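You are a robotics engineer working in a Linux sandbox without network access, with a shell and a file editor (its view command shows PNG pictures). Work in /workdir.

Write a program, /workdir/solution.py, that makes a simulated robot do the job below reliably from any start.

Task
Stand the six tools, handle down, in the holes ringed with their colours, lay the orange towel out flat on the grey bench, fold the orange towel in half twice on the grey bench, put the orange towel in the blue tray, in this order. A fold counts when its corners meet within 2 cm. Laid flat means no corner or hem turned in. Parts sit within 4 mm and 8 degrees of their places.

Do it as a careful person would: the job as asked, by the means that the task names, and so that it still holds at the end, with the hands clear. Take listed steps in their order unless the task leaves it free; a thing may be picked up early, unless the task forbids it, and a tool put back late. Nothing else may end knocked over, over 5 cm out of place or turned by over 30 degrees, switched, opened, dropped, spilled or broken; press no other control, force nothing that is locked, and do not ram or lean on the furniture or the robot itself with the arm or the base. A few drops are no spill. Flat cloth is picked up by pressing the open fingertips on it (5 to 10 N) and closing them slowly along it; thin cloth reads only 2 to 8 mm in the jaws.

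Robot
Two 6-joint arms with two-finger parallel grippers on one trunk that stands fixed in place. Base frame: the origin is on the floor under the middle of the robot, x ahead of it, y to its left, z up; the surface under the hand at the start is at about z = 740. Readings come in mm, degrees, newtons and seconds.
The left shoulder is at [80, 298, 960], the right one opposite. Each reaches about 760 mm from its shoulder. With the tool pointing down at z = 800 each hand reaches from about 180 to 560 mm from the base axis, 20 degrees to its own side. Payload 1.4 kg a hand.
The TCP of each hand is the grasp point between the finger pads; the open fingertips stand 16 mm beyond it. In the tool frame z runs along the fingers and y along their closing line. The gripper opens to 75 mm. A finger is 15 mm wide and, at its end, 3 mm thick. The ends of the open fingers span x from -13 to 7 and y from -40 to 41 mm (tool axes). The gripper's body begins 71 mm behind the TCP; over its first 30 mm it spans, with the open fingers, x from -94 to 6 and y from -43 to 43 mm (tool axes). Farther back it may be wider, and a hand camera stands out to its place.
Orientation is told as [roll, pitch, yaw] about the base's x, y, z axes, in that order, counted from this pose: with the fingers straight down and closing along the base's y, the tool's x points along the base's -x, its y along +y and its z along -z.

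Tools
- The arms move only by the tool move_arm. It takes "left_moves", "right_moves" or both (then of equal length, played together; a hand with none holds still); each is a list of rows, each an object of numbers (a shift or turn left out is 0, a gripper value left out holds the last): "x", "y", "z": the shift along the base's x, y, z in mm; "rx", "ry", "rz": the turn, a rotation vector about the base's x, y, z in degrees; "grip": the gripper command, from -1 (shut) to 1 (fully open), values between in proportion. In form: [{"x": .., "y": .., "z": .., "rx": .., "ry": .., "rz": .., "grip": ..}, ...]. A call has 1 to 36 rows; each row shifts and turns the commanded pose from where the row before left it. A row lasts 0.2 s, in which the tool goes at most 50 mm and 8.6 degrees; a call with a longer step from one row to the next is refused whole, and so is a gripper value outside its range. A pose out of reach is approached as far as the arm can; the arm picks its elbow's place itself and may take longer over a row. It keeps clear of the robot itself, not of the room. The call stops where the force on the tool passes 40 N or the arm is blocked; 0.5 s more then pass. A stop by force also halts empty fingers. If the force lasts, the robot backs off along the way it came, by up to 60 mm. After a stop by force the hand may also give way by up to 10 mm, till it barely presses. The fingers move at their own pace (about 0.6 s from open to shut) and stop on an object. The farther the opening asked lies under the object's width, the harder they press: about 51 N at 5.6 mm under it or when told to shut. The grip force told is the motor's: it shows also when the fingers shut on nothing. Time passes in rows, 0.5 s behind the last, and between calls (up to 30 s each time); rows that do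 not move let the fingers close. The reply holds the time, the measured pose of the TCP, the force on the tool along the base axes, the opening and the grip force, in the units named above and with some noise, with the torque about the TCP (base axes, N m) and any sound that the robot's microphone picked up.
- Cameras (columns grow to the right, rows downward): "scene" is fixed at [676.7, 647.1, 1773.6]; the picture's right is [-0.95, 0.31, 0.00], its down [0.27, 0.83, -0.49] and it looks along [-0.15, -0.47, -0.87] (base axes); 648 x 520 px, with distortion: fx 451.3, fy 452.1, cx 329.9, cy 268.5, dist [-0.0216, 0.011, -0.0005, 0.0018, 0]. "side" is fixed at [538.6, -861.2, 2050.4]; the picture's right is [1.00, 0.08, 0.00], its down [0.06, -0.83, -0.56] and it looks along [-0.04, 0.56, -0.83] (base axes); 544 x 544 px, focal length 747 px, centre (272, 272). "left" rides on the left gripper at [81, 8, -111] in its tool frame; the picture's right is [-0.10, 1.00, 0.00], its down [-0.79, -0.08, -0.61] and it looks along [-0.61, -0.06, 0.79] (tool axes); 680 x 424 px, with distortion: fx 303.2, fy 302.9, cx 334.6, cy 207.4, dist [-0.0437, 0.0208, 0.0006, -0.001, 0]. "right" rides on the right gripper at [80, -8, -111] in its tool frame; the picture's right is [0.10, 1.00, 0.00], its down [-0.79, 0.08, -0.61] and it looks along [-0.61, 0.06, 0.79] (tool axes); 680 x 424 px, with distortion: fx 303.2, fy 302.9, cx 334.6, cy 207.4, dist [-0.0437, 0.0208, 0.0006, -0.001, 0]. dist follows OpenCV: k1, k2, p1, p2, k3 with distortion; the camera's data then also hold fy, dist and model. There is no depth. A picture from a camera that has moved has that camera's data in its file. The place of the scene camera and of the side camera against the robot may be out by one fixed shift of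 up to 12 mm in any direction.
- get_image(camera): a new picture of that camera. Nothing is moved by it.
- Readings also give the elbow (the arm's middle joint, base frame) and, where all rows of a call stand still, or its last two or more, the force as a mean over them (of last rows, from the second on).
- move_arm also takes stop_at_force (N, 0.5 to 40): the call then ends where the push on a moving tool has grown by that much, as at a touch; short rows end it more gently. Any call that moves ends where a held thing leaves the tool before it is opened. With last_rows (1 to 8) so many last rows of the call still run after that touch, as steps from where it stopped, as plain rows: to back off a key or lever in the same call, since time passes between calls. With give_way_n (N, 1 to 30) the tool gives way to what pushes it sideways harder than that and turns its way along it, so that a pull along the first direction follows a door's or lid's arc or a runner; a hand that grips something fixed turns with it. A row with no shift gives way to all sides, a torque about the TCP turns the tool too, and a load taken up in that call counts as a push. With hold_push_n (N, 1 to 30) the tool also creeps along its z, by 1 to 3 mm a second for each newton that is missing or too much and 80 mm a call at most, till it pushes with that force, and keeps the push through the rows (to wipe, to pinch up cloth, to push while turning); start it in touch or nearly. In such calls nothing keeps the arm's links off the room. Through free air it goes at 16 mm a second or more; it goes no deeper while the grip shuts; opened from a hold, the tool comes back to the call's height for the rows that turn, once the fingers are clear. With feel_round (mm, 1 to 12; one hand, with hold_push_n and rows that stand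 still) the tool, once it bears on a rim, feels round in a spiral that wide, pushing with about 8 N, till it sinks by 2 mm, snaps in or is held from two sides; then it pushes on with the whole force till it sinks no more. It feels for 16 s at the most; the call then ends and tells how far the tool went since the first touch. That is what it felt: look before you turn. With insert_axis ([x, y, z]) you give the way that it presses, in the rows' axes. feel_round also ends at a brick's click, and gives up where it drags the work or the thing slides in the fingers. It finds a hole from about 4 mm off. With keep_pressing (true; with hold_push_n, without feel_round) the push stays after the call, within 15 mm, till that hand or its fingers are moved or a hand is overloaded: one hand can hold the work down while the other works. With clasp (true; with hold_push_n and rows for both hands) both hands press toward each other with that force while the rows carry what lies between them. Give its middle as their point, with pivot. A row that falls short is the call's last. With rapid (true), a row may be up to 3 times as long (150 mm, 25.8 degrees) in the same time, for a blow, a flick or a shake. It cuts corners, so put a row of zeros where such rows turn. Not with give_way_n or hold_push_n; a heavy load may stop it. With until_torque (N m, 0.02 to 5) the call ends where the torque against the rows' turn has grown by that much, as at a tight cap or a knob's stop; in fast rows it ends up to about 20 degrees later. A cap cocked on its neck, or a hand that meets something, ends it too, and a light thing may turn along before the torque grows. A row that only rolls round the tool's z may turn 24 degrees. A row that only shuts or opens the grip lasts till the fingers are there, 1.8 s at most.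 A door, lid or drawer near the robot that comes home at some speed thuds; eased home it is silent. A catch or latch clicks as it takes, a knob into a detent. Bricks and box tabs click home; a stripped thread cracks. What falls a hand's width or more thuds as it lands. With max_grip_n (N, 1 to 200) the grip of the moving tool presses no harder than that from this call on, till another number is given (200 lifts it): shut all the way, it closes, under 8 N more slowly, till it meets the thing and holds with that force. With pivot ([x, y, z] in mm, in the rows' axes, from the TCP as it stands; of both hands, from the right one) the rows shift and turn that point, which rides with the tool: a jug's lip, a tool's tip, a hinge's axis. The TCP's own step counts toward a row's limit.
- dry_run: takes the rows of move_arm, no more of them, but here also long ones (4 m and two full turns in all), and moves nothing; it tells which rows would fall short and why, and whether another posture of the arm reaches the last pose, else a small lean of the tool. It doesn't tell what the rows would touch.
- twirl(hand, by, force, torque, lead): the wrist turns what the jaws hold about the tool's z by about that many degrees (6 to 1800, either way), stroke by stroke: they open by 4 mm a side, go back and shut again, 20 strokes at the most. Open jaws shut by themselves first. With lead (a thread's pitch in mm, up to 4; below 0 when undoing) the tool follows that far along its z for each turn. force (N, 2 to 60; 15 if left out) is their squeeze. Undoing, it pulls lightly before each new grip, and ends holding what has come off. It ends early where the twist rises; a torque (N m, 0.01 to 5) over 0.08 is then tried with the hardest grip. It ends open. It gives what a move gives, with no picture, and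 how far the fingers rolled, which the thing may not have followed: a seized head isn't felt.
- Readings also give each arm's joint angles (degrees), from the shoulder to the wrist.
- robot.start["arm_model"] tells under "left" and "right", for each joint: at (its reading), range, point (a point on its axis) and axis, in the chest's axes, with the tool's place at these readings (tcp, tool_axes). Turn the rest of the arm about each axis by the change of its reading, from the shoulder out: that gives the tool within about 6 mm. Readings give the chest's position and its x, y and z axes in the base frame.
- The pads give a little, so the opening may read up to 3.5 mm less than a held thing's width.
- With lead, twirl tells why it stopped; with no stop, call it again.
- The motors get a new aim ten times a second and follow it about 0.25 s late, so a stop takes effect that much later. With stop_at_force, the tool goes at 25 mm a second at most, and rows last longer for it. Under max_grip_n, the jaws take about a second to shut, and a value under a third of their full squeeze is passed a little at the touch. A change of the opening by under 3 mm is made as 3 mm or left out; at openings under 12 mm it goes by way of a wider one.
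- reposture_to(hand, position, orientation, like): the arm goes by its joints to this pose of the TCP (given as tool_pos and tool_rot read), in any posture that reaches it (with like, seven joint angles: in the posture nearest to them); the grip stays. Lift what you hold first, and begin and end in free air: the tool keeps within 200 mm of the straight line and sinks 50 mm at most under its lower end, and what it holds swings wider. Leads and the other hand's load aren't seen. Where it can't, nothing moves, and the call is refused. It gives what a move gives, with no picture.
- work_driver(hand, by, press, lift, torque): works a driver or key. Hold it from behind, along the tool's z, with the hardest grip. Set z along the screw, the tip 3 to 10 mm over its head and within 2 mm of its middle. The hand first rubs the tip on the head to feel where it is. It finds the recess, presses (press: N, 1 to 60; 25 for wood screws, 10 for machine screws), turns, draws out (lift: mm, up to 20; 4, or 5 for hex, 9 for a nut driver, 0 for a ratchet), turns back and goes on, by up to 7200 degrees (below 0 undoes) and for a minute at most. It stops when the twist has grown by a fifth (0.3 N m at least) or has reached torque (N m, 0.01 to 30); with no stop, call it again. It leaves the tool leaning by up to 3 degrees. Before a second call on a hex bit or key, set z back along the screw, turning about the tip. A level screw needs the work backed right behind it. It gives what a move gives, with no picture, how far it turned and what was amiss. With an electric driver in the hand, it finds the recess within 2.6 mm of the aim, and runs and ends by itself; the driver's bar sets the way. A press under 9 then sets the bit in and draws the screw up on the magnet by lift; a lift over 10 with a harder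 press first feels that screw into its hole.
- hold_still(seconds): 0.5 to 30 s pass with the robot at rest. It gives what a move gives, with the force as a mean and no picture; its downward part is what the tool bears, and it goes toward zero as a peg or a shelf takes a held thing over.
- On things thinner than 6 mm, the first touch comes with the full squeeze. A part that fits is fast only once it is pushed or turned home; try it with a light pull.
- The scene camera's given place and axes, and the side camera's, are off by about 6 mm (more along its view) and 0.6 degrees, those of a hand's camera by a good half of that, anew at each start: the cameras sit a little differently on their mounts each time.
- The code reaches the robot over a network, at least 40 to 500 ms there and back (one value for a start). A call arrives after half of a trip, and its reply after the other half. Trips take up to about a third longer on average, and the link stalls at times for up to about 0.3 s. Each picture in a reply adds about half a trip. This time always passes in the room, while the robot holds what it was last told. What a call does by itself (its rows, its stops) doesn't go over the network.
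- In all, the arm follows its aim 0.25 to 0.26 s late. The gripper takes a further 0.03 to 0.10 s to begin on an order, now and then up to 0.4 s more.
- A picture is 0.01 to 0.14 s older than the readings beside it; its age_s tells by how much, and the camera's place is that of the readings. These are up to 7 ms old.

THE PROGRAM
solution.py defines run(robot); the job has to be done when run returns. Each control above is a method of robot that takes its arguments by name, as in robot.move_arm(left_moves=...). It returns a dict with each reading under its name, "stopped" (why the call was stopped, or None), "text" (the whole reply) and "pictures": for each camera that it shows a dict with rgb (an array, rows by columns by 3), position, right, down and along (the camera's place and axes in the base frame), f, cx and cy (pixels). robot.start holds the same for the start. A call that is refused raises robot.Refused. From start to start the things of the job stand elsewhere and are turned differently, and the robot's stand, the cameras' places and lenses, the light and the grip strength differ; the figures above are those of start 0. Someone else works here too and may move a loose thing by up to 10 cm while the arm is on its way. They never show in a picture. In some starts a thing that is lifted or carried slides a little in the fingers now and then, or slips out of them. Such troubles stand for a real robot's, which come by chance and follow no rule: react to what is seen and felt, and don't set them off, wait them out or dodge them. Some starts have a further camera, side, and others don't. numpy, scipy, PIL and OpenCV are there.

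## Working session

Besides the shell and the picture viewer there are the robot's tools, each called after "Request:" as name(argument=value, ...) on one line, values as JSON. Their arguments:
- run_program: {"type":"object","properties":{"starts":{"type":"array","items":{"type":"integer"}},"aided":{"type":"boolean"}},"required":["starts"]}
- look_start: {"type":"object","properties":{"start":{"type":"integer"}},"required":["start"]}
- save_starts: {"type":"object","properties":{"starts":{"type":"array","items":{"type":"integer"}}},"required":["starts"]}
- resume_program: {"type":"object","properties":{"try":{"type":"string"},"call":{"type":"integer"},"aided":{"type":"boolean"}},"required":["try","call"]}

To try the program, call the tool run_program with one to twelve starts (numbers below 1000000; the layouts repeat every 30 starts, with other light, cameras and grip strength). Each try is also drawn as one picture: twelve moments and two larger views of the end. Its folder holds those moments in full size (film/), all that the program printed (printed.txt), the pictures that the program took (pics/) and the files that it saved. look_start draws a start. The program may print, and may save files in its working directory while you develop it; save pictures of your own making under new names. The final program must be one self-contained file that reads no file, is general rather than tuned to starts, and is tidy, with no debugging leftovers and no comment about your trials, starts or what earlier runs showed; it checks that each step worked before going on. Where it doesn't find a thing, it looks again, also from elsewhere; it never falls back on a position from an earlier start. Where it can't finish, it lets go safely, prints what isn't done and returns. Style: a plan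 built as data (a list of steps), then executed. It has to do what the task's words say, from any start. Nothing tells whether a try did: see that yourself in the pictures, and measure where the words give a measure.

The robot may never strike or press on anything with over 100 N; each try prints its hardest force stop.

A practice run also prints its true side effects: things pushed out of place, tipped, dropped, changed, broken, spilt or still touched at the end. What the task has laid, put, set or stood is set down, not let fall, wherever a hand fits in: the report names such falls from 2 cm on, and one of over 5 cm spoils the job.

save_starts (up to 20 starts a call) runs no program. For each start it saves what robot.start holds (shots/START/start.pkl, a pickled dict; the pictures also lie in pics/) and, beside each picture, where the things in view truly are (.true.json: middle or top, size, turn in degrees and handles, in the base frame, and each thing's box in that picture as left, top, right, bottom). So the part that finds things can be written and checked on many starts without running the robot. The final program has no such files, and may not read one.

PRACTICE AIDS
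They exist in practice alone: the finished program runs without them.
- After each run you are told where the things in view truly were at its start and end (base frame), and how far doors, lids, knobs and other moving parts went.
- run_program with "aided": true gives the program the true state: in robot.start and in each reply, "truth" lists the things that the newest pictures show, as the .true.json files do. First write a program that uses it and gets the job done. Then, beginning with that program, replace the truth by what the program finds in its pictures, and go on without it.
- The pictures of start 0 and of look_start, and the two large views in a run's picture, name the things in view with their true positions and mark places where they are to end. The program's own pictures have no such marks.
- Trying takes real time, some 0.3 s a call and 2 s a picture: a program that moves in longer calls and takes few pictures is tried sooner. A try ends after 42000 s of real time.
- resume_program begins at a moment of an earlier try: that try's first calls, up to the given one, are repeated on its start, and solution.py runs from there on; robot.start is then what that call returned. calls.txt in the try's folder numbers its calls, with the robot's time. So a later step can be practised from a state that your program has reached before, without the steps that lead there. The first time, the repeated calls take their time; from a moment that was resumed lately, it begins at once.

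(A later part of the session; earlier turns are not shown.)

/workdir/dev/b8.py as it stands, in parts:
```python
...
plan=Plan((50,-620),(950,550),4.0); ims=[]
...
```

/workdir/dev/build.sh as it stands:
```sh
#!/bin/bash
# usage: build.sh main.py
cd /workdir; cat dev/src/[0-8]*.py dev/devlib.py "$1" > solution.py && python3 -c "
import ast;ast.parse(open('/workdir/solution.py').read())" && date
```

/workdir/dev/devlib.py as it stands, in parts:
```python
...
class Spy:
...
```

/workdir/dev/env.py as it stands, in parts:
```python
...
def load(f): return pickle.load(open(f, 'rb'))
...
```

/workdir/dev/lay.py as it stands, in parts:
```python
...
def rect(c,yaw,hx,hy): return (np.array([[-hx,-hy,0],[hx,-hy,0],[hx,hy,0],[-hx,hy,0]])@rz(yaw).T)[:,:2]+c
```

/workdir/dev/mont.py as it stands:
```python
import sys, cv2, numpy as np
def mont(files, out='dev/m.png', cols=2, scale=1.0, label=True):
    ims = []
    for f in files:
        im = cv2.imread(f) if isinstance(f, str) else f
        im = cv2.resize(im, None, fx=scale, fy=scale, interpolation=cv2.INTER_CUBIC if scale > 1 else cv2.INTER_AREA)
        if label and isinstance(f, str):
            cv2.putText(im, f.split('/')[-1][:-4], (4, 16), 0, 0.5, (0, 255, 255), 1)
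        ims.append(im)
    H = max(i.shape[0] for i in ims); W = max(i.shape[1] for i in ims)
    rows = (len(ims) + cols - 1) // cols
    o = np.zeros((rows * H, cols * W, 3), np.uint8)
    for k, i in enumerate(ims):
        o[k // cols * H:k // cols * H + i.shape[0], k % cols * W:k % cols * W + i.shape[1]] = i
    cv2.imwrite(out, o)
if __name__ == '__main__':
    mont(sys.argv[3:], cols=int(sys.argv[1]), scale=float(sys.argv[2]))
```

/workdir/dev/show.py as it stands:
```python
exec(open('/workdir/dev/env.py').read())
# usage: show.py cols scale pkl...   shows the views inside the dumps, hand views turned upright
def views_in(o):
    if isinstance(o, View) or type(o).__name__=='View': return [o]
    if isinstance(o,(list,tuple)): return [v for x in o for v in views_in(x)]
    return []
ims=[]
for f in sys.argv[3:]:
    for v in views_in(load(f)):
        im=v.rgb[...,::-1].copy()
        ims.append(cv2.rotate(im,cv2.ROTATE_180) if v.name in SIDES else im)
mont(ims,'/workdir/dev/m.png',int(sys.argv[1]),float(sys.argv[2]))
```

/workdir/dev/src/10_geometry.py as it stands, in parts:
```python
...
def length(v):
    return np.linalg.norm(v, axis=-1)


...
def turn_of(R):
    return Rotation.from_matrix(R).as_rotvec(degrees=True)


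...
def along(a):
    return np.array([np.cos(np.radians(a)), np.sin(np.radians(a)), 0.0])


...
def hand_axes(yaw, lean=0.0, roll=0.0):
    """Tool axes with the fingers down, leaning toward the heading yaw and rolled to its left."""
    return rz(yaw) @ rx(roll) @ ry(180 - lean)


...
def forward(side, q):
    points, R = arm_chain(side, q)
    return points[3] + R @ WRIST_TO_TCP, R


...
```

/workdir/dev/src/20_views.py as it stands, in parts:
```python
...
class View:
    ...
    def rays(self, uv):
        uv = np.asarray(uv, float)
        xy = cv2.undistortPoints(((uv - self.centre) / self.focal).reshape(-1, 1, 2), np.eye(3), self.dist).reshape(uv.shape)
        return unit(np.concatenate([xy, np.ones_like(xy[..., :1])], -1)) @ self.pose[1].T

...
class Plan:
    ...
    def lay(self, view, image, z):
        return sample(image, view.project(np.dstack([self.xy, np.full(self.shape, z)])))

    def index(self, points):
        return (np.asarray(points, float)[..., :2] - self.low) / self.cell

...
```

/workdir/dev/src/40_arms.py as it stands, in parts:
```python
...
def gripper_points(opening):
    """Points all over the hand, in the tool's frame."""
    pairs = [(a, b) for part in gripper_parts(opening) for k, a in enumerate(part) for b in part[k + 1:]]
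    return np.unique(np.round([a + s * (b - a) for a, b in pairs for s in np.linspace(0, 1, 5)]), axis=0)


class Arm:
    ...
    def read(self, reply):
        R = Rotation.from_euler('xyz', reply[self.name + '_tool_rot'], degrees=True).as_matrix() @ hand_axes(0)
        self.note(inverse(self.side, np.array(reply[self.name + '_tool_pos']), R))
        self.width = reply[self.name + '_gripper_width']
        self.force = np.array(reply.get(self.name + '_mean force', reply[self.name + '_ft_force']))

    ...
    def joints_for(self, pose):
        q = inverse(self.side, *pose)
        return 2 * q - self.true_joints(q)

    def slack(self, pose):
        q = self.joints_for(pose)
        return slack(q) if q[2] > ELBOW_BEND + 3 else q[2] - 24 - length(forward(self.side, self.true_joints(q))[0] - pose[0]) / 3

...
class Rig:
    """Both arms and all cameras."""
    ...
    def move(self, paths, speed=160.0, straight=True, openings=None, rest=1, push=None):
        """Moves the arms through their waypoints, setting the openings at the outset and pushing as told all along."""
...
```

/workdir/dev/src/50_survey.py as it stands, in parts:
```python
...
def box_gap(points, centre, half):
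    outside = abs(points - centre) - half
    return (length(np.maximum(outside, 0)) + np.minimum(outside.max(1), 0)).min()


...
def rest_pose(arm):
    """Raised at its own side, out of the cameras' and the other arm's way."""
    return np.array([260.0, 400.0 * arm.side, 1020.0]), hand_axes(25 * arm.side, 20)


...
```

View /workdir/dev/m.png

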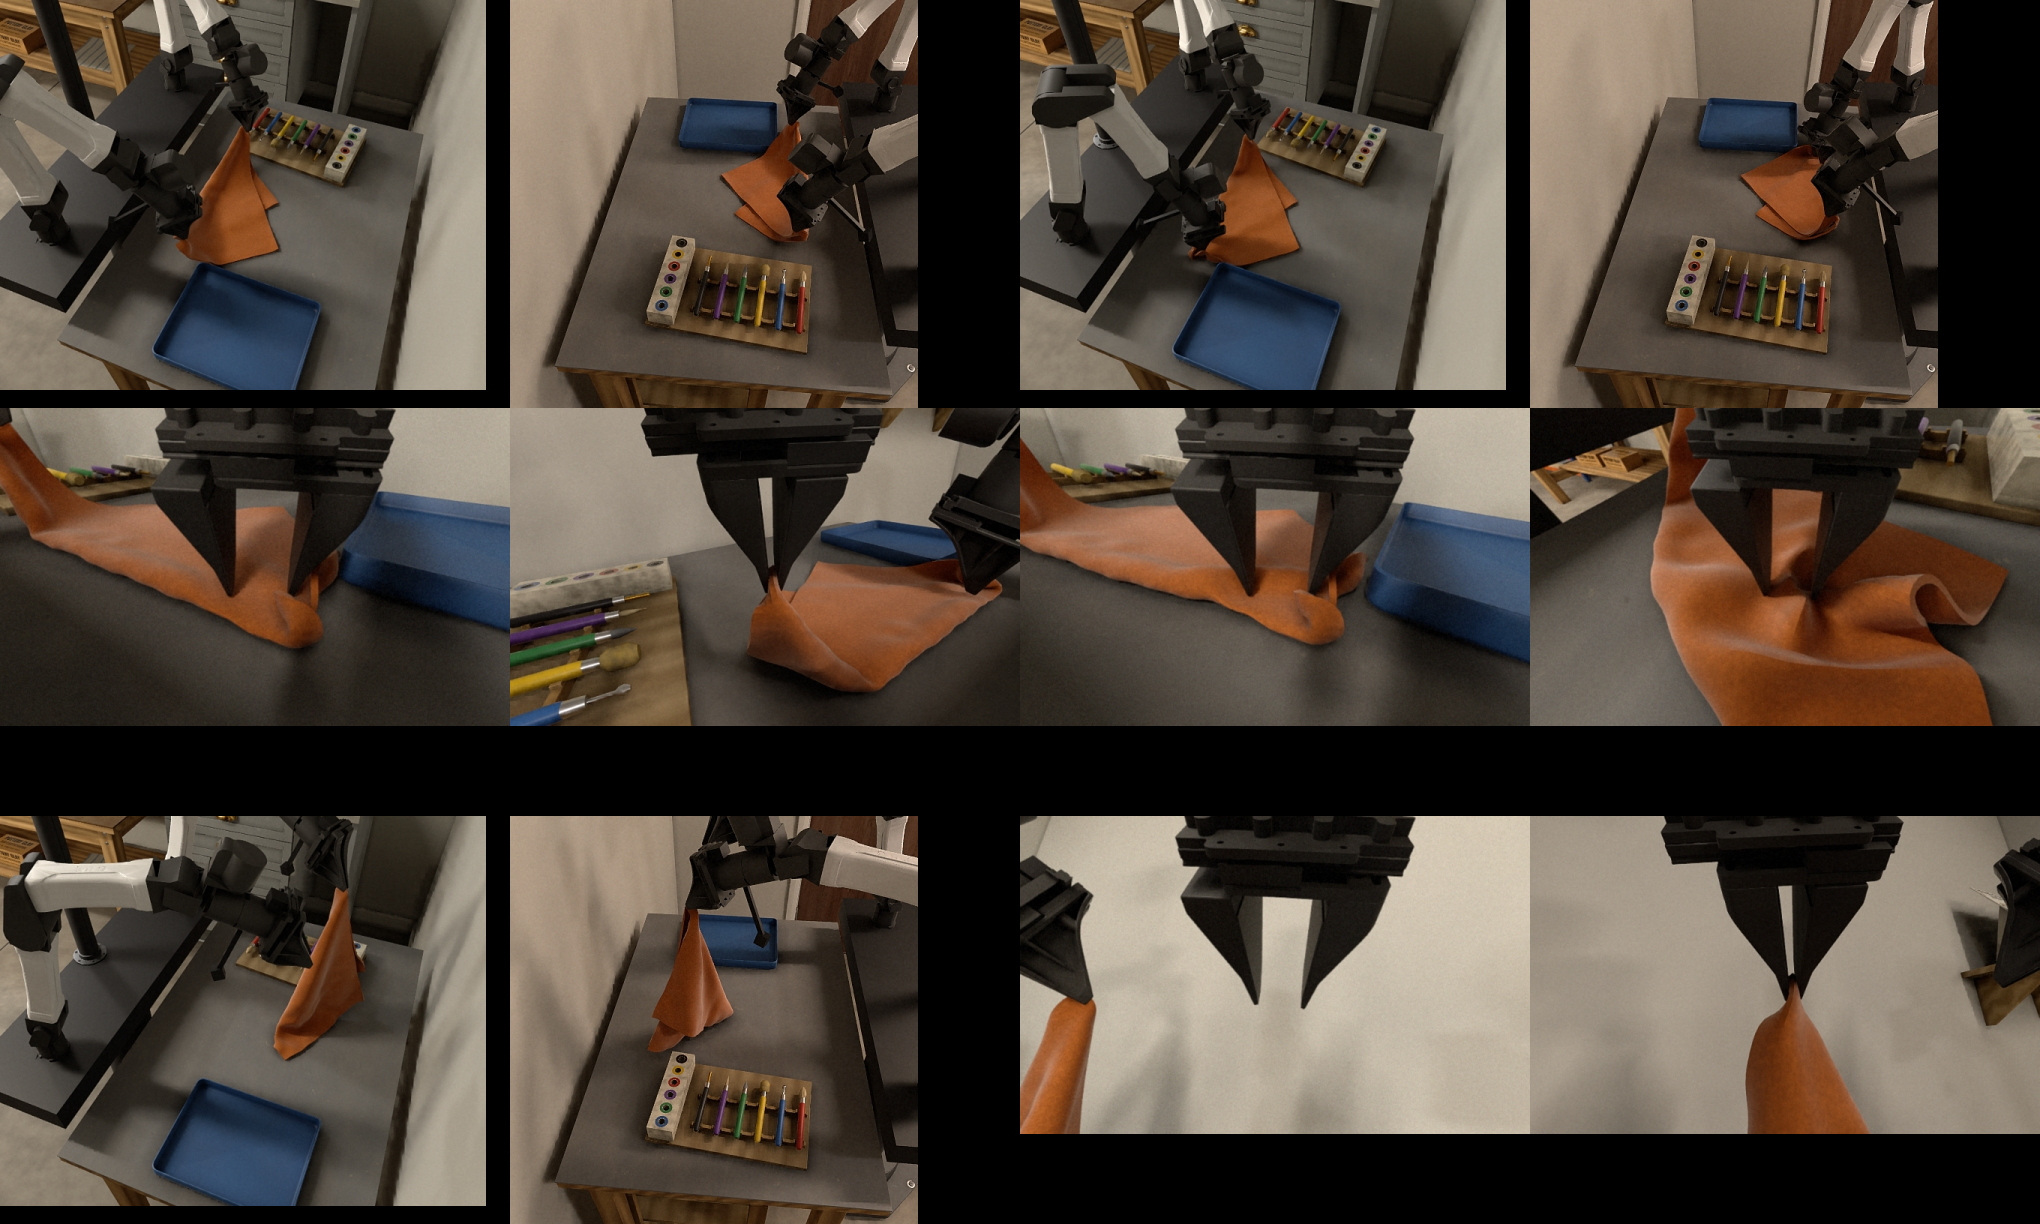

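```bash
cd /workdir; python3 dev/show.py 2 1.5 runs/013_start6/d008*.pkl; grep -n "^7[5-9]\|^9[6-8]" runs/013_start6/calls.txt | cut -c1-300 | head; python3 - <<'EOF'
import pickle
s=pickle.load(open('/workdir/shots/6/start.pkl','rb'))
print([k for k in s]); print(s['arm_model'].keys() if hasattr(s['arm_model'],'keys') else s['arm_model'])
EOF
```

```text
75:75 131.3 s move_arm
76:76 133.3 s move_arm
77:77 134.0 s move_arm
78:78 134.1 s get_image
79:79 134.2 s get_image
96:96 156.9 s get_image
97:97 162.3 s move_arm
98:98 162.3 s get_image
['stopped', 'text', 't', 'left_tool_pos', 'left_tool_rot', 'left_ft_force', 'left_wrist_torque', 'left_gripper_width', 'left_gripper_force', 'left_joint angles', 'left_elbow', 'right_tool_pos', 'right_tool_rot', 'right_ft_force', 'right_wrist_torque', 'right_gripper_width', 'right_gripper_force', 'right_joint angles', 'right_elbow', 'chest position', 'chest axes', 'pictures', 'arm_model']
dict_keys(['left', 'right'])
```

View /workdir/dev/m.png

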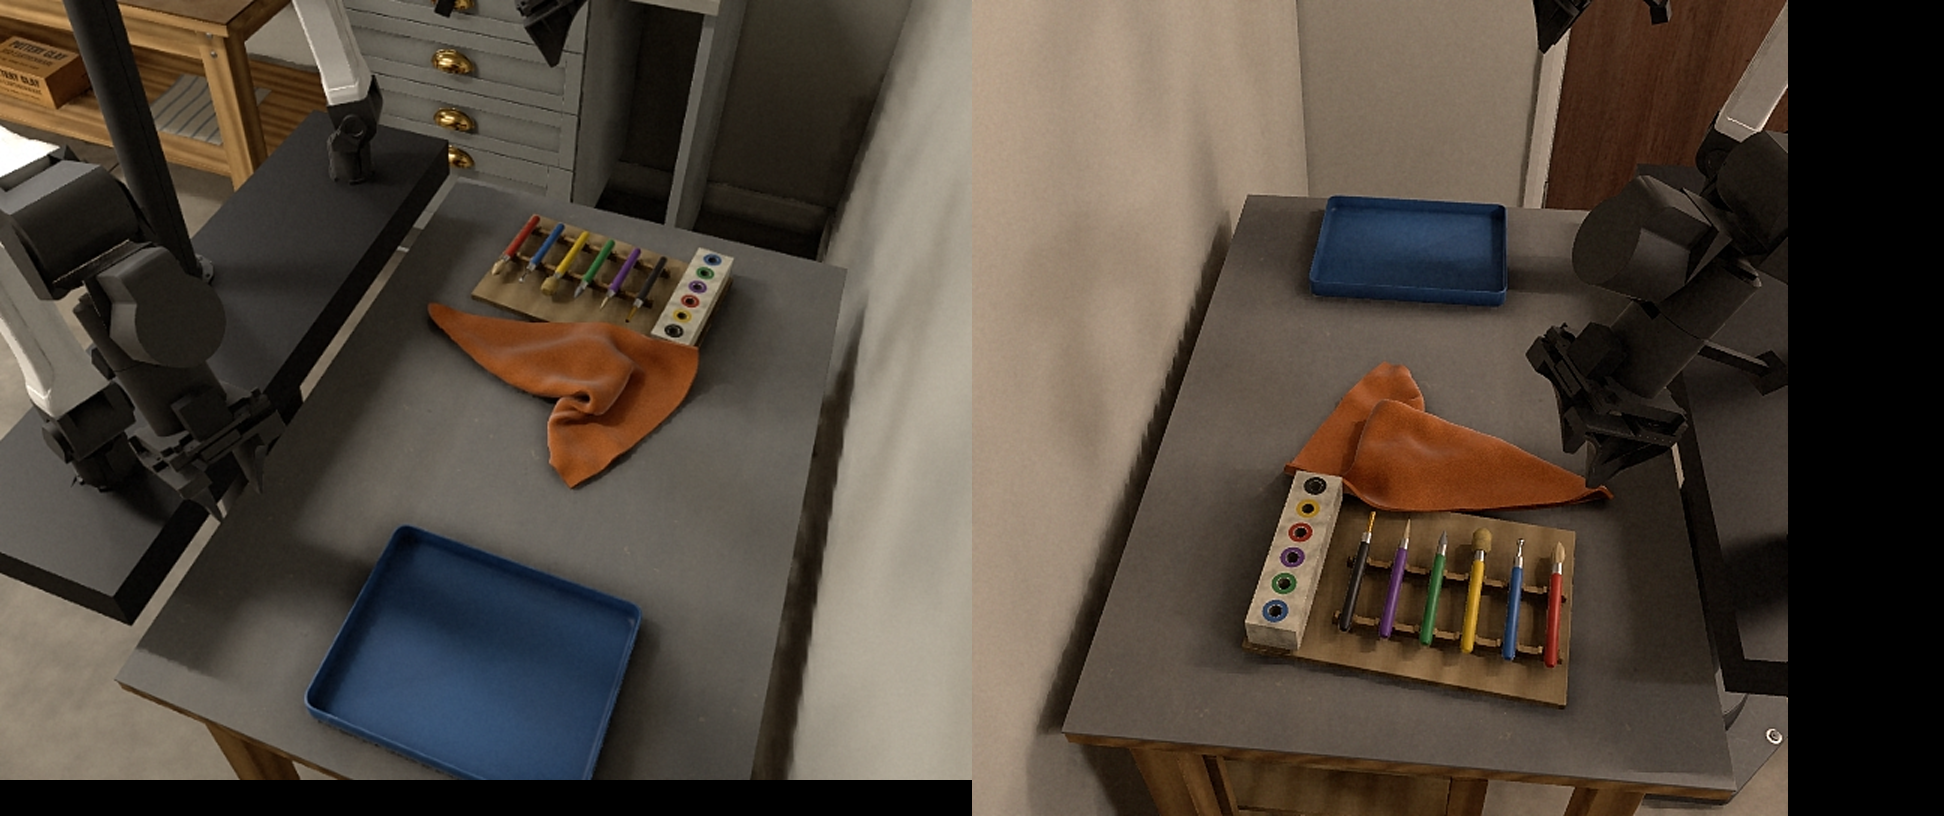

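```bash
cd /workdir; cat > dev/c1.py <<'EOF'
exec(open('/workdir/dev/env.py').read())
vs=load('/workdir/runs/013_start6/d008_flat.pkl')
def tri(a,b):
    A=np.zeros((3,3));B=np.zeros(3)
    for v,uv in zip(vs,(a,b)):
        d=v.rays(np.array([uv],float))[0];M=np.eye(3)-np.outer(d,d);A+=M;B+=M@v.pose[0]
    return np.linalg.solve(A,B)
s=lambda x,y:(x/1.5,y/1.5); t=lambda x,y:((x-972)/1.5,y/1.5)
print(tri(s(447,139),t(1722,657)), tri(s(447,173),t(1726,692)), tri(s(115,598),t(1637,165)))
EOF
python3 dev/c1.py
cat > dev/t5.py <<'EOF'

def run(robot):
    robot = Spy(robot)
    rig = Rig(robot); L, R = rig.left, rig.right
    rig.move({arm: [rest_pose(arm)] for arm in rig.arms.values()}, straight=False, rest=3)
    rng = np.random.default_rng(1); out = []
    while len(out) < 260:
        arm = (L, R)[len(out) % 2]
        pose = np.array([rng.uniform(170, 330), arm.side * rng.uniform(-60, 260), rng.uniform(756, 930)]), hand_axes(arm.side * rng.uniform(-130, 60), rng.uniform(-20, 40))
        if arm.slack(pose) < 4: continue
        front = (pose[0] + gripper_points(75) @ pose[1].T)
        front = front[front[:, 2] < 910][:, 0]
        if len(front) == 0 or not 110 < front.min() < 190: continue
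        goal = forward(arm.side, arm.joints_for(pose)); now = forward(arm.side, arm.aim)
        mid = np.array([400, goal[0][1], 1000]), hand_axes(-20 * arm.side, 25); mid2 = np.array([400, goal[0][1], goal[0][2]]), goal[1]
        rows = [dict(zip(('x', 'y', 'z', 'rx', 'ry', 'rz'), np.append(b[0] - a[0], turn_of(b[1] @ a[1].T)).tolist())) for a, b in ((now, mid), (mid, mid2), (mid2, goal))]
        out.append((arm.side, goal, robot._r.dry_run(**{arm.name + '_moves': rows})['text'][:300]))
    pickle.dump(out, open('probe.pkl', 'wb'))
EOF
dev/build.sh dev/t5.py
```

```text
[173.1 429.7 860.2] [161.1 433.1 796.5] [ 166.8 -430.8  857.4]
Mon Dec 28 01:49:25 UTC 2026
```

Request:
run_program(starts=[6])

```text
start 6: the program ran to its end; ended at 20 s after 261 calls; force stops 0; side effects: none; picture: runs/014_start6/film.png
truly, at the start (base frame, mm): tool stand middle [601.0, 297.0, 772.0], turned -96.0 degrees; red mop brush middle [318.0, 330.0, 770.0], turned -6.0 degrees; blue ball stylus middle [361.0, 327.0, 770.0], turned -6.0 degrees; yellow sponge stick middle [403.0, 322.0, 770.0], turned -6.0 degrees; green rubber shaper middle [447.0, 320.0, 770.0], turned -6.0 degrees; purple liner brush middle [489.0, 312.0, 770.0], turned -6.0 degrees; black hole punch middle [532.0, 307.0, 770.0], turned -6.0 degrees; orange towel middle [459.0, 23.0, 762.0], its own corners [[385.0, 69.0, 743.0], [453.0, -39.0, 745.0], [578.0, -75.0, 747.0], [444.0, 84.0, 764.0]], 30% lying open; grey bench top [480.0, 15.0, 740.0], turned -90.0 degrees; blue tray top [511.0, -317.0, 744.0], turned -91.0 degrees; tool board middle [466.0, 312.0, 754.0], turned -96.0 degrees
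truly, at the end (base frame, mm): tool stand middle [601.0, 297.0, 772.0], turned -96.0 degrees; red mop brush middle [318.0, 330.0, 770.0], turned -6.0 degrees; blue ball stylus middle [361.0, 327.0, 770.0], turned -6.0 degrees; yellow sponge stick middle [403.0, 322.0, 770.0], turned -6.0 degrees; green rubber shaper middle [447.0, 320.0, 770.0], turned -6.0 degrees; purple liner brush middle [489.0, 312.0, 770.0], turned -6.0 degrees; black hole punch middle [532.0, 307.0, 770.0], turned -6.0 degrees; orange towel middle [459.0, 23.0, 762.0], its own corners [[385.0, 69.0, 743.0], [453.0, -39.0, 745.0], [578.0, -75.0, 747.0], [444.0, 84.0, 764.0]], 30% lying open; grey bench top [480.0, 15.0, 740.0], turned -90.0 degrees; blue tray top [511.0, -317.0, 744.0], turned -91.0 degrees; tool board middle [466.0, 312.0, 754.0], turned -96.0 degrees; blue tray middle [511.0, -317.0, 755.0], turned -91.0 degrees
```

```bash
cd /workdir; cat > dev/c2.py <<'EOF'
exec(open('/workdir/dev/env.py').read())
out=load('/workdir/runs/014_start6/probe.pkl')
from collections import Counter
print(Counter(t[:70] if 'every' in t else t.split('(')[1][:45] for _,_,t in out))
rows=[]
for side,goal,t in out:
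    if 'every' not in t and 'body' not in t: continue
    pts=gripper_points(75); P=goal[0]+pts@goal[1].T
    g=box_gap(P,np.array([0,0,830.]),np.array([170,430,30.]))
    outside=abs(P-[0,0,830.])-[170,430,30.]; k=(length(np.maximum(outside,0))+np.minimum(outside.max(1),0)).argmin()
    rows.append((round(g,1),'every' in t,pts[k],P[k]))
rows.sort(key=lambda r:r[0])
print(''.join('.' if r[1] else 'X' for r in rows))
print([r[0] for r in rows[::10]])
for r in rows:
    if (r[1] and r[0]<0) or (not r[1] and r[0]>8): print(r)
EOF
python3 dev/c2.py | cut -c1-300 | head -50
```

```text
Counter({'every row is in reach': 180, "row 3: the arm would meet the robot's body; s": 66, 'row 2: joint 4 at its end ': 14})
XXXXXXXXXXXXXXXXXXXXXXXXXXXXXXXXXXXXXXXXXXXXXXXXXXXXXX.XX...XXX....X.......XX....X....X......................................................................X...................................................X....................................
[np.float64(-30.0), np.float64(-28.3), np.float64(-23.3), np.float64(-19.1), np.float64(-16.3), np.float64(-11.5), np.float64(-8.0), np.float64(-5.7), np.float64(-2.8), np.float64(-0.6), np.float64(4.8), np.float64(6.5), np.float64(10.9), np.float64(12.4), np.float64(13.8), np.float64(15.7), np.floa
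(np.float64(-11.3), True, array([  96.,   20., -128.]), array([ 158.7, -224.3,  844.7]))
(np.float64(-8.4), True, array([  7., -64., -70.]), array([161.6, 243.5, 818.6]))
(np.float64(-8.1), True, array([  96.,   20., -128.]), array([161.9, -84.3, 847.3]))
(np.float64(-8.0), True, array([ 7., 44., -4.]), array([161.9, 287.9, 852. ]))
(np.float64(-6.9), True, array([  7., -62., -55.]), array([163.1, -56. , 851.9]))
(np.float64(-6.5), True, array([ 7., 45., -4.]), array([162.8, -13.1, 853.5]))
(np.float64(-6.5), True, array([-44., -51., -26.]), array([162.8,  36.9, 853.5]))
(np.float64(-6.0), True, array([  7.,  62., -59.]), array([ 164. , -141.8,  852.2]))
(np.float64(-5.8), True, array([  7., -62., -55.]), array([164.2, 190.8, 838.2]))
(np.float64(-5.7), True, array([  7., -45.,  -4.]), array([164.3,  22.1, 854.2]))
(np.float64(-5.7), True, array([  7., -59., -48.]), array([164.3,  71.2, 854.2]))
(np.float64(-5.4), True, array([  7.,  64., -66.]), array([ 164.6, -145.7,  853.9]))
(np.float64(-5.2), True, array([  7., -45.,  -4.]), array([164.8, 104.5, 851. ]))
(np.float64(-5.1), True, array([-12., -42.,  10.]), array([164.9, 230.9, 850.7]))
(np.float64(-4.6), True, array([  7.,  59., -48.]), array([165.4,  59.7, 853.6]))
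(np.float64(-3.9), True, array([  7., -46., -10.]), array([166.1, 105.7, 855.6]))
(np.float64(-3.6), True, array([  7.,  63., -62.]), array([166.4,  34.6, 854.2]))
(np.float64(-3.1), True, array([-39.,  50., -21.]), array([ 163.8, -167.6,  856.9]))
(np.float64(-2.8), True, array([  7.,  62., -55.]), array([167.2, 130. , 854.5]))
(np.float64(-2.3), True, array([  7., -64., -70.]), array([167.7, -42.4, 840. ]))
(np.float64(-2.3), True, array([-57., -54., -37.]), array([167.5,  55.5, 857.7]))
(np.float64(-2.2), True, array([  7.,  64., -70.]), array([167.8, -61.5, 853.9]))
(np.float64(-1.7), True, array([  7.,  50., -21.]), array([ 167.6, -196.2,  858.3]))
(np.float64(-1.5), True, array([  7.,  46., -10.]), array([ 168.5, -223.5,  856.6]))
(np.float64(-1.1), True, array([-96.,  63., -62.]), array([ 168.9, -154. ,  857.9]))
(np.float64(-0.9), True, array([  7., -64., -66.]), array([ 169.1, -146.1,  856.2]))
(np.float64(-0.6), True, array([  7.,  51., -26.]), array([169.4,  55.7, 853.5]))
(np.float64(-0.4), True, array([  7.,  64., -70.]), array([ 169.6, -125.6,  848.6]))
(np.float64(-0.2), True, array([-97.,  64., -70.]), array([169.8,   0.6, 826.1]))
(np.float64(-0.1), True, array([  7.,  52., -32.]), array([169.9,  28.8, 859. ]))
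(np.float64(18.5), False, array([  7., -44.,   3.]), array([184.5, 184.6, 871.5]))
(np.float64(33.5), False, array([ 7., 38., 16.]), array([ 152.6, -139. ,  893.5]))
```

```bash
cd /workdir; cat dev/lay.py dev/b8.py; python3 -c "
import json
for n in (11,):
  for c in ('scene','side','left','right'):
    try: print(n,c,[o['name'] for o in json.load(open('shots/%d/pics/000_%s.true.json'%(n,c)))['things']])
    except Exception as e: print(e)
"
```

```text
def layout(n):
    t=json.load(open(f'/workdir/shots/{n}/pics/000_scene.true.json')); t=t if isinstance(t,list) else t['things']
    b=[o for o in t if o['name']=='tool board'][0]; tr=[o for o in t if o['name']=='blue tray'][0]; be=[o for o in t if o['name']=='grey bench'][0]
    c=lambda o: np.array(o.get('centre',o.get('top'))[:2])
    return (c(b),wrap(b['yaw']+90,180)),(c(tr),wrap(tr['yaw']+90,180)),c(be)
def rect(c,yaw,hx,hy): return (np.array([[-hx,-hy,0],[hx,-hy,0],[hx,hy,0],[-hx,hy,0]])@rz(yaw).T)[:,:2]+c
exec(open('dev/env.py').read()); exec(open('dev/lay.py').read())
from scipy.ndimage import distance_transform_edt as edt
plan=Plan((50,-620),(950,550),4.0); ims=[]
for n in range(20):
    (b,by),(t,ty),be=layout(n)
    B,T,E=plan.fill(rect(b,by,170,110)),plan.fill(rect(t,ty,150,120)),plan.fill(rect(be,0,325,485))
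    occ=B|T|~E
    sd=(edt(~occ)-edt(occ))*4
    res=[]
    for base in (0,90):
      best=(-99,)
      for yaw in range(base-24,base+25,4):
        k=np.zeros((131,131),np.uint8); cv2.fillPoly(k,[np.round(rect(np.zeros(2),yaw,190,150)[:,::-1]/4+65).astype(np.int32)],1)
        m=cv2.erode(sd.astype(np.float32),k,borderValue=-99); m[plan.xy[...,0]>500]=-99
        i=np.unravel_index(m.argmax(),m.shape); best=max(best,(round(float(m[i])),yaw,*plan.xy[i].astype(int).tolist()))
      res.append(best)
    print(n,'bench',be,'board',b,by,'tray',t,ty,res)
    im=np.dstack([T*200+E*50,E*50+B*120,E*50+B*200]).astype(np.uint8).copy()
    cv2.polylines(im,[np.round(plan.index(rect(np.array(res[0][2:]),res[0][1],190,150))[:,::-1]).astype(np.int32)],True,(0,128,255))
    for s in (1,-1): cv2.circle(im,tuple(plan.index([60,300*s])[::-1].astype(int)),4,(255,255,255),-1)
    im=im[::-1,::-1].copy(); cv2.putText(im,str(n),(5,15),0,.5,(255,255,255)); ims.append(im)
mont(ims,'dev/m.png',5,0.9)
11 scene ['tool stand', 'red mop brush', 'blue ball stylus', 'yellow sponge stick', 'green rubber shaper', 'purple liner brush', 'black hole punch', 'orange towel', 'blue tray', 'tool board']
11 side ['tool stand', 'red mop brush', 'blue ball stylus', 'yellow sponge stick', 'green rubber shaper', 'purple liner brush', 'black hole punch', 'orange towel', 'blue tray', 'tool board']
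11 left ['tool stand', 'red mop brush', 'blue ball stylus', 'yellow sponge stick', 'green rubber shaper', 'purple liner brush', 'black hole punch', 'orange towel', 'blue tray', 'tool board']
11 right ['tool stand', 'red mop brush', 'blue ball stylus', 'yellow sponge stick', 'green rubber shaper', 'purple liner brush', 'black hole punch', 'orange towel', 'blue tray', 'tool board']
```

```bash
cd /workdir; python3 - <<'EOF'
import re
s=open('dev/lay.py').read()
s=s.replace("be=[o for o in t if o['name']=='grey bench'][0]","be=([o for o in t if o['name']=='grey bench']+[{'top':[[o for o in t if o['name']=='orange towel'][0]['centre'][0]+20,-30,740]}])[0]")
open('dev/lay.py','w').write(s)
s=open('dev/b8.py').read()
s=s.replace("    for s in (1,-1): cv2.circle","    cv2.fillPoly(im,[np.round(plan.index(rect(b+136*along(by)[:2],by,27,104))[:,::-1]).astype(np.int32)],(255,255,255))\n    for s in (1,-1): cv2.circle(im,tuple(plan.index([60,300*s])[::-1].astype(int)),150,(90,160,90),1)\n    for s in (1,-1): cv2.circle").replace("mont(ims,'dev/m.png',5,0.9)","mont(ims,'dev/m.png',5,1.1)")
open('dev/b8.py','w').write(s)
EOF
python3 dev/b8.py
```

```text
0 bench [530.  15.] board [486. 256.] 6.0 tray [ 510. -268.] 3.0 [(-12, 4, 414, -8), (-51, 90, 306, -8)]
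1 bench [530. -35.] board [491. 231.] -9.0 tray [ 501. -352.] 1.0 [(16, 0, 406, -64), (-16, 90, 338, -56)]
2 bench [530. -85.] board [396. 255.] -3.0 tray [ 507. -406.] -2.0 [(60, 0, 450, -72), (20, 90, 370, -72)]
3 bench [480. -85.] board [392. 251.] -8.0 tray [ 564. -375.] -2.0 [(36, 0, 374, -64), (-4, 90, 298, -60)]
4 bench [530.  15.] board [480. 339.] 3.0 tray [ 431. -328.] 4.0 [(61, 4, 474, 12), (24, 94, 394, 8)]
5 bench [480.  15.] board [365. 245.] -3.0 tray [ 373. -318.] -5.0 [(12, 0, 498, -32), (-32, 90, 270, -28)]
6 bench [480.  15.] board [466. 312.] -6.0 tray [ 511. -317.] -1.0 [(44, 0, 382, -4), (8, 90, 306, 0)]
7 bench [480. -35.] board [446. 272.] 8.0 tray [ 352. -332.] -9.0 [(20, 8, 486, -8), (-14, 90, 498, -32)]
8 bench [530. -35.] board [435. 248.] -20.0 tray [ 479. -308.] -4.0 [(-13, -4, 426, -40), (-40, 90, 314, -28)]
9 bench [530. -35.] board [502. 260.] 20.0 tray [ 441. -336.] 11.0 [(8, 12, 482, -40), (-32, 102, 362, -64)]
10 bench [480.  15.] board [423. 340.] 3.0 tray [ 413. -296.] 17.0 [(32, 4, 382, 36), (-4, 98, 326, 24)]
11 bench [526. -30.] board [454. 262.] -7.0 tray [ 579. -314.] 5.0 [(13, 0, 402, -28), (-16, 90, 334, -28)]
12 bench [480.  15.] board [395. 256.] 1.0 tray [ 420. -250.] 5.0 [(-20, 0, 322, 12), (-56, 90, 246, 4)]
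13 bench [480.  15.] board [428. 307.] -13.0 tray [ 449. -284.] -5.0 [(12, -4, 362, 8), (-20, 90, 282, 20)]
14 bench [430. -85.] board [405. 276.] 1.0 tray [ 301. -385.] -10.0 [(64, 0, 486, -48), (28, 90, 482, -52)]
15 bench [530. -35.] board [402. 300.] 3.0 tray [ 591. -343.] 3.0 [(56, 4, 462, -20), (20, 94, 386, -24)]
16 bench [580.  15.] board [499. 267.] -2.0 tray [ 421. -303.] 2.0 [(16, 0, 454, -12), (-27, 90, 378, -12)]
17 bench [480. -85.] board [361. 252.] -2.0 tray [ 383. -399.] -12.0 [(49, -4, 498, -72), (13, 90, 498, -68)]
18 bench [530. -35.] board [437. 238.] -7.0 tray [ 564. -353.] 8.0 [(16, 4, 418, -72), (-12, 90, 342, -64)]
19 bench [530. -35.] board [514. 240.] 7.0 tray [ 410. -327.] 15.0 [(-6, 8, 422, -36), (-40, 90, 314, -36)]
```

View /workdir/dev/m.png

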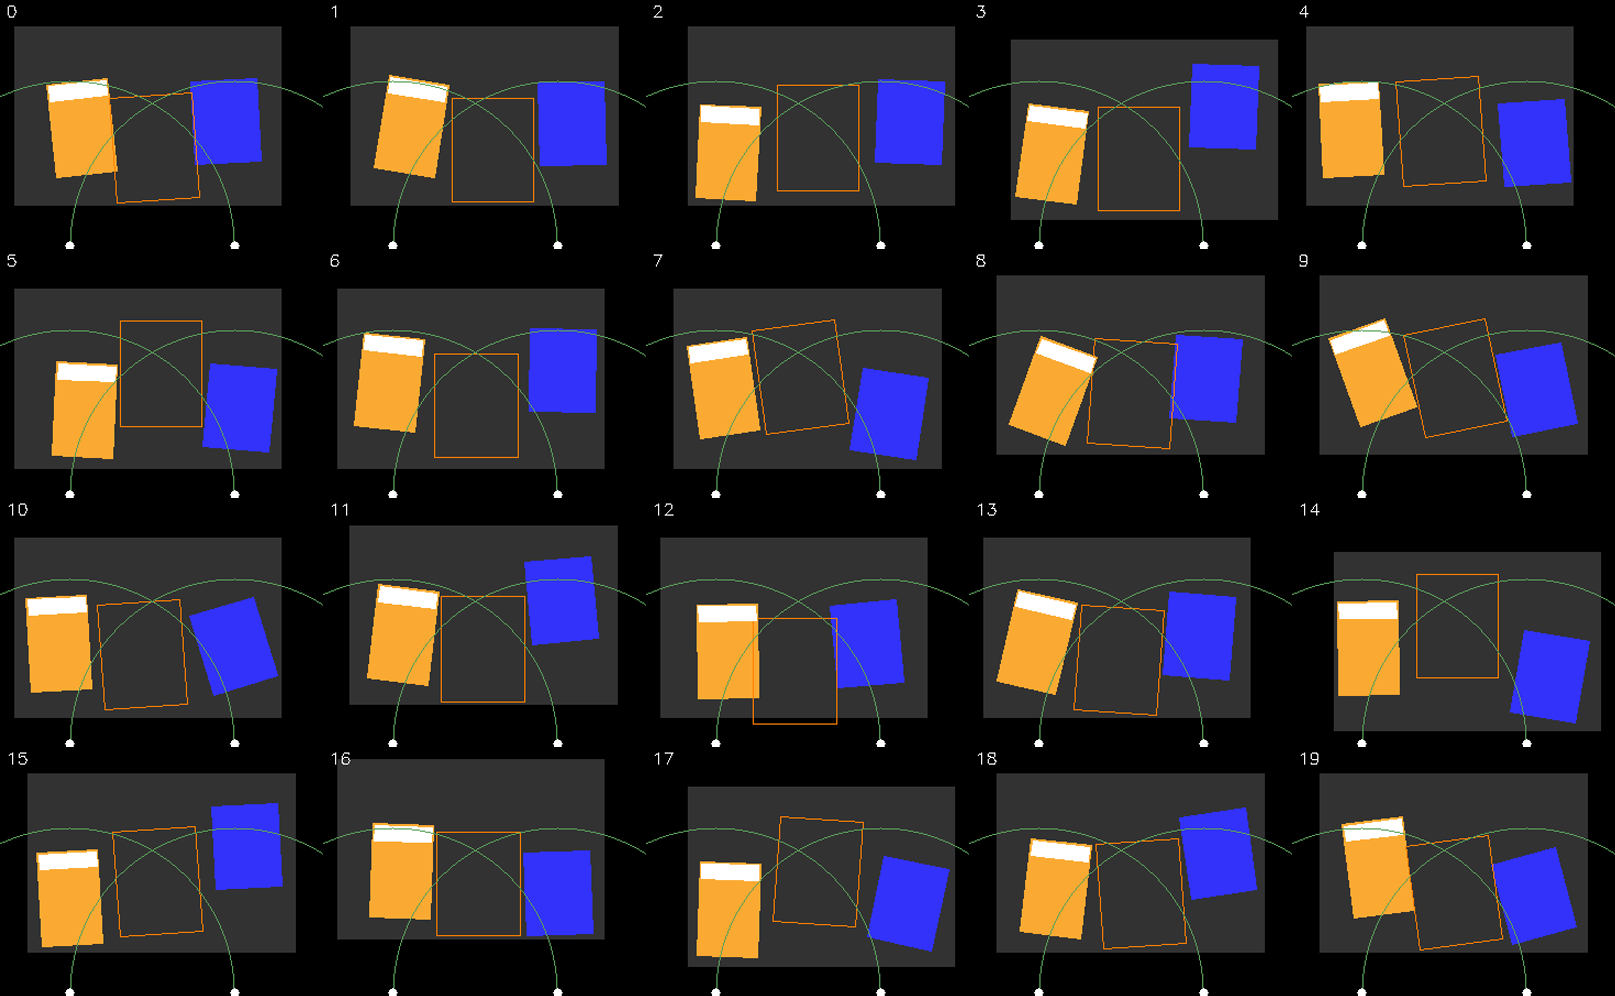

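```bash
cd /workdir; cat dev/src/30_board.py
```

```text
# ---------------------------------------------------------------- the tool board
# The board's frame lies on the bench under its middle, x toward the stand, y toward the handles' ends.

BOARD_HALF, BOARD_TOP = np.array([170.0, 110.0]), 12.0
STAND_X, STAND_HALF, STAND_TOP = 136.2, np.array([27.0, 104.0]), 52.0
RING_PITCH, RING_RADIUS, HOLE_DEPTH = 34.0, 13.1, 32.0
NOTCH_X, NOTCH_Z = -149.8 + 43.0 * np.arange(6), 30.4
HANDLE_RADIUS, HANDLE_LENGTH, HANDLE_END_Y = 6.5, 110.0, 80.0
TOOL_LENGTH, HEAD_RADIUS, END_RADIUS = 155.0, 11.0, 4.0
RAIL_Y, RAIL_TOP = (-12.0, 60.0), 28.0
# Direction in Lab space in which each colour stands out from wood, stone and bench.
CONTRAST = {'red': (0, 1, 0), 'yellow': (0.2, 0, 1), 'green': (0, -1, 0), 'blue': (0, 0, -1), 'purple': (0, 0.6, -0.8),
            'black': (-0.6, 0, -0.8), 'wood': (0, 0, 1), 'stone': (1, 0, 0)}
COLOURS = ('red', 'blue', 'yellow', 'green', 'purple', 'black')


def hole_place(index):
    return np.array([STAND_X, (index - 2.5) * RING_PITCH, STAND_TOP])


def board_outline(grow=0.0):
    return np.array([[-1, -1, 0], [1, -1, 0], [1, 1, 0], [-1, 1, 0]]) * np.append(BOARD_HALF + grow, 0)


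class Outline:
    """Model edges: points, tangents, the direction into the thing, and its colour contrast."""

    def __init__(self):
        self.rows = []

    def line(self, a, b, count, inward, colour):
        a, b = np.asarray(a, float), np.asarray(b, float)
        for s in (np.arange(count) + 0.5) / count:
            self.rows.append([a + s * (b - a), unit(b - a), inward, CONTRAST[colour]])

    def ring(self, centre, colour):
        for a in np.arange(14) * 360 / 14:
            self.rows.append([centre + RING_RADIUS * along(a), along(a + 90), -along(a), CONTRAST[colour]])

    def handle(self, end, axis, eye, colour, count=10, with_end=False):
        """The two flanks of a handle, the rim at its ferrule and perhaps its end, as seen from eye."""
        toward = eye - end - (eye - end) @ axis * axis
        near = HANDLE_RADIUS / max(length(toward), 2 * HANDLE_RADIUS)
        toward = unit(toward)
        side = np.cross(axis, toward)
        for sign in (-1, 1):
            normal = near * toward + sign * np.sqrt(1 - near ** 2) * side
            flank = end + HANDLE_RADIUS * normal
            self.line(flank + 6 * axis, flank + (HANDLE_LENGTH - 5) * axis, count, -normal, colour)
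        rim = end + HANDLE_LENGTH * axis
        for a in (-0.5, 0.0, 0.5):
            normal = np.cos(a) * toward + np.sin(a) * side
            self.rows.append([rim + HANDLE_RADIUS * normal, np.cross(axis, normal), -axis, CONTRAST[colour]])
            if with_end:
                normal = normal * np.sign((eye - end) @ axis)
                self.rows.append([end + END_RADIUS * normal, np.cross(axis, normal), axis, CONTRAST[colour]])

    def arrays(self):
        return np.array(self.rows, float).reshape(-1, 4, 3).transpose(1, 0, 2)


def board_edges(eye, lying):
    """What a camera at eye sees of the board and of the handles that lie on it."""
    out = Outline()
    bx, by = BOARD_HALF
    if eye[0] > -bx:
        out.line((-bx, 10 - by, BOARD_TOP), (-bx, by - 10, BOARD_TOP), 14, (1, 0, 0), 'wood')
    for s in (-1, 1):
        if s * eye[1] < by:
            out.line((10 - bx, s * by, BOARD_TOP), (95, s * by, BOARD_TOP), 16, (0, -s, 0), 'wood')
    for colour, (end, axis) in lying.items():
        out.handle(end, axis, eye, colour)
    return out.arrays()


def stand_edges(eye, rings):
    """What a camera at eye sees of the stand and its rings."""
    out = Outline()
    sx, sy = STAND_HALF
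    if eye[0] < STAND_X - sx:
        out.line((STAND_X - sx, 6 - sy, BOARD_TOP), (STAND_X - sx, sy - 6, BOARD_TOP), 10, (0, 0, 1), 'stone')
    for s in (-1, 1):
        if s * (eye[0] - STAND_X) < sx:
            out.line((STAND_X + s * sx, 6 - sy, STAND_TOP), (STAND_X + s * sx, sy - 6, STAND_TOP), 14, (-s, 0, 0), 'stone')
        if s * eye[1] < sy:
            out.line((STAND_X + 3 - sx, s * sy, STAND_TOP), (STAND_X + sx - 3, s * sy, STAND_TOP), 6, (0, -s, 0), 'stone')
    for colour, index in rings.items():
        out.ring(hole_place(index) + 0.2 * UP, colour)
    return out.arrays()


def match_edges(view, pose, edges, reach, by_colour):
    """Picture places and normals of the model edges that were found, and which those are."""
    points, tangents, inward, contrast = edges
    signs = None
    if by_colour:
        uv = view.project(points, pose)
        tangent, inside = view.project(points + tangents, pose) - uv, view.project(points + inward, pose) - uv
        signs = contrast * np.sign(tangent[:, 1] * inside[:, 0] - tangent[:, 0] * inside[:, 1])[:, None]
    uv, normal, found = view.edges(points, tangents, reach, pose, signs)
    return uv[found], normal[found], found


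def fit_camera(view, guess, spread, model, reaches):
    """Camera pose in the frame of the model's edges, its information matrix, and the count and share of edges that agree."""
    x = np.zeros(6)
    for reach in reaches:
        pose = nudged(guess, x)
        edges = model(pose[0])
        uv, normal, found = match_edges(view, pose, edges, reach, reach > 3)
        points = edges[0][found]
        noise = max(reach / 5, 0.4)

        def misfit(y):
            across = ((view.project(points, nudged(guess, y)) - uv) * normal).sum(1) / noise
            return np.concatenate([np.sign(across) * np.sqrt(np.log1p(across ** 2)), y / spread])

        solved = least_squares(misfit, x, method='lm', max_nfev=150)
        x = solved.x
    agree = int((abs(solved.fun[:-6]) < 1.15).sum())
    return nudged(guess, x), solved.jac.T @ solved.jac, agree, agree / max(view.sees(edges[0], nudged(guess, x)).sum(), 1)


def standing_out(plan, views, colours, z, blur):
    """A plan of where these colours show at the height z in narrow patches, by the mean of the views."""
    laid = sum(plan.lay(view, sum(colour_mask(view, c) for c in colours).astype(np.float32), BENCH + z) for view in views)
    laid = laid / np.maximum(sum(plan.lay(view, view.free, BENCH + z) for view in views), min(len(views), 2))
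    return cv2.GaussianBlur(laid, (0, 0), blur) - cv2.GaussianBlur(laid, (0, 0), 5)


def best_match(plan, layers, marks, yaws):
    """The score, place and heading at which the layers are highest under their marks."""
    best = (-np.inf, None, None)
    for yaw in yaws:
        score = 0
        for layer, points in zip(layers, marks):
            kernel = np.zeros((97, 97), np.float32)
            np.add.at(kernel, tuple(np.round((np.array(points) @ rz(yaw).T)[:, :2] / plan.cell + 48).astype(int).T), 1)
            score = score + cv2.filter2D(layer, -1, kernel, borderType=cv2.BORDER_CONSTANT)
        k = np.unravel_index(score.argmax(), score.shape)
        best = max(best, (score[k], plan.xy[k], yaw), key=lambda b: b[0])
    return best


def search_board(view):
    """Rough place and heading of the board, and a score from 0 to 1, by the row of handles and the row of rings."""
    plan = Plan((100, -250), (900, 700), 4.0)
    layers = [standing_out(plan, [view], COLOURS[:-1], z, blur) for z, blur in ((NOTCH_Z, 1.3), (STAND_TOP, 1.5))]
    marks = [[(x, y, 0) for x in NOTCH_X[:-1] for y in np.linspace(-24, 72, 7)], [hole_place(k) for k in range(6) for _ in range(4)]]
    score, xy, yaw = best_match(plan, layers, marks, range(-60, 61, 3))
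    return xy, yaw, score / 22


def search_stand(view, rings):
    """Rough place and heading of the stand's frame, by its rings in their order."""
    plan = Plan((100, -250), (900, 700), 4.0)
    layers = [standing_out(plan, [view], [colour], STAND_TOP, 1.0) for colour in COLOURS[:-1]]
    marks = [[hole_place(rings[colour]) + 10 * along(a) for a in range(0, 360, 45)] for colour in COLOURS[:-1]]
    return best_match(plan, layers, marks, range(-75, 76, 3))[1:]


def align_colours(view, pose, marks, reach=70):
    """The camera's pose, turned so that the points marked for each colour fall on that colour."""
    layers = {}
    for colour in marks:
        mask = colour_mask(view, colour).astype(np.float32)
        layers[colour] = cv2.GaussianBlur(mask, (0, 0), 2.0) - cv2.GaussianBlur(mask, (0, 0), 9.0)
    shifts = np.stack(np.meshgrid(*[np.arange(-reach, reach + 1, 2.0)] * 2), -1).reshape(-1, 1, 2)
    best = (-np.inf, None, None)
    for roll in (0, -2, 2, -4, 4, -6, 6):
        rolled = pose[0], pose[1] @ rz(roll)
        score = sum(np.sqrt(np.maximum(sample(layers[c], view.project(points, rolled) + shifts).mean(1), 0)) for c, points in marks.items())
        best = max(best, (score.max(), rolled, shifts[score.argmax()]), key=lambda b: b[0])
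    points = np.vstack(list(marks.values()))
    rays = view.rays(view.project(points, best[1]) + best[2]) @ view.pose[1]
    return pose[0], Rotation.align_vectors(unit(points - pose[0]), rays)[0].as_matrix()


def read_colours(view, xy, yaw):
    """For each colour but black, how much of it shows in each notch and on each ring."""
    notches = [[(x + dx, y, NOTCH_Z) for dx in (-4, 0, 4) for y in np.linspace(-20, 70, 8)] for x in NOTCH_X]
    rings = [[hole_place(k) + r * along(a) for r in (8, 11) for a in range(0, 360, 30)] for k in range(6)]
    spots = view.project(np.array(notches + rings) @ rz(yaw).T + at_height(xy, BENCH))
    return np.array([sample(colour_mask(view, c).astype(np.float32), spots).mean(1) for c in COLOURS[:-1]])


def assign_colours(amounts):
    """The place of each colour among six; black is where no other is."""
    return dict(zip(COLOURS, linear_sum_assignment(np.vstack([amounts, np.zeros(6)]), maximize=True)[1].tolist()))


def find_fingertips(views):
    """The tips of the two open fingers: what stays dark through several pictures of one hand."""
    grey = np.percentile([v.rgb[140:235].max(2).astype(np.float32) for v in views], 80, axis=0)
    tips = []
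    for u0, u1 in ((215, 305), (365, 465)):
        crop = cv2.resize(grey[:, u0:u1], None, fx=4, fy=4, interpolation=cv2.INTER_CUBIC)
        dark = crop < (np.percentile(crop[-40:], 15) + np.percentile(crop[:120], 15)) / 2
        labels = cv2.connectedComponents(cv2.morphologyEx(dark.astype(np.uint8), cv2.MORPH_OPEN, np.ones((5, 5))))[1]
        v, u = np.nonzero(labels == np.bincount(labels[-8:].ravel(), minlength=2)[1:].argmax() + 1)
        if not len(v):
            return None
        tips.append([u0 + (u[v < v.min() + 16].mean() + 0.5) / 4, 140 + v.min() / 4])
    return np.array(tips)
```

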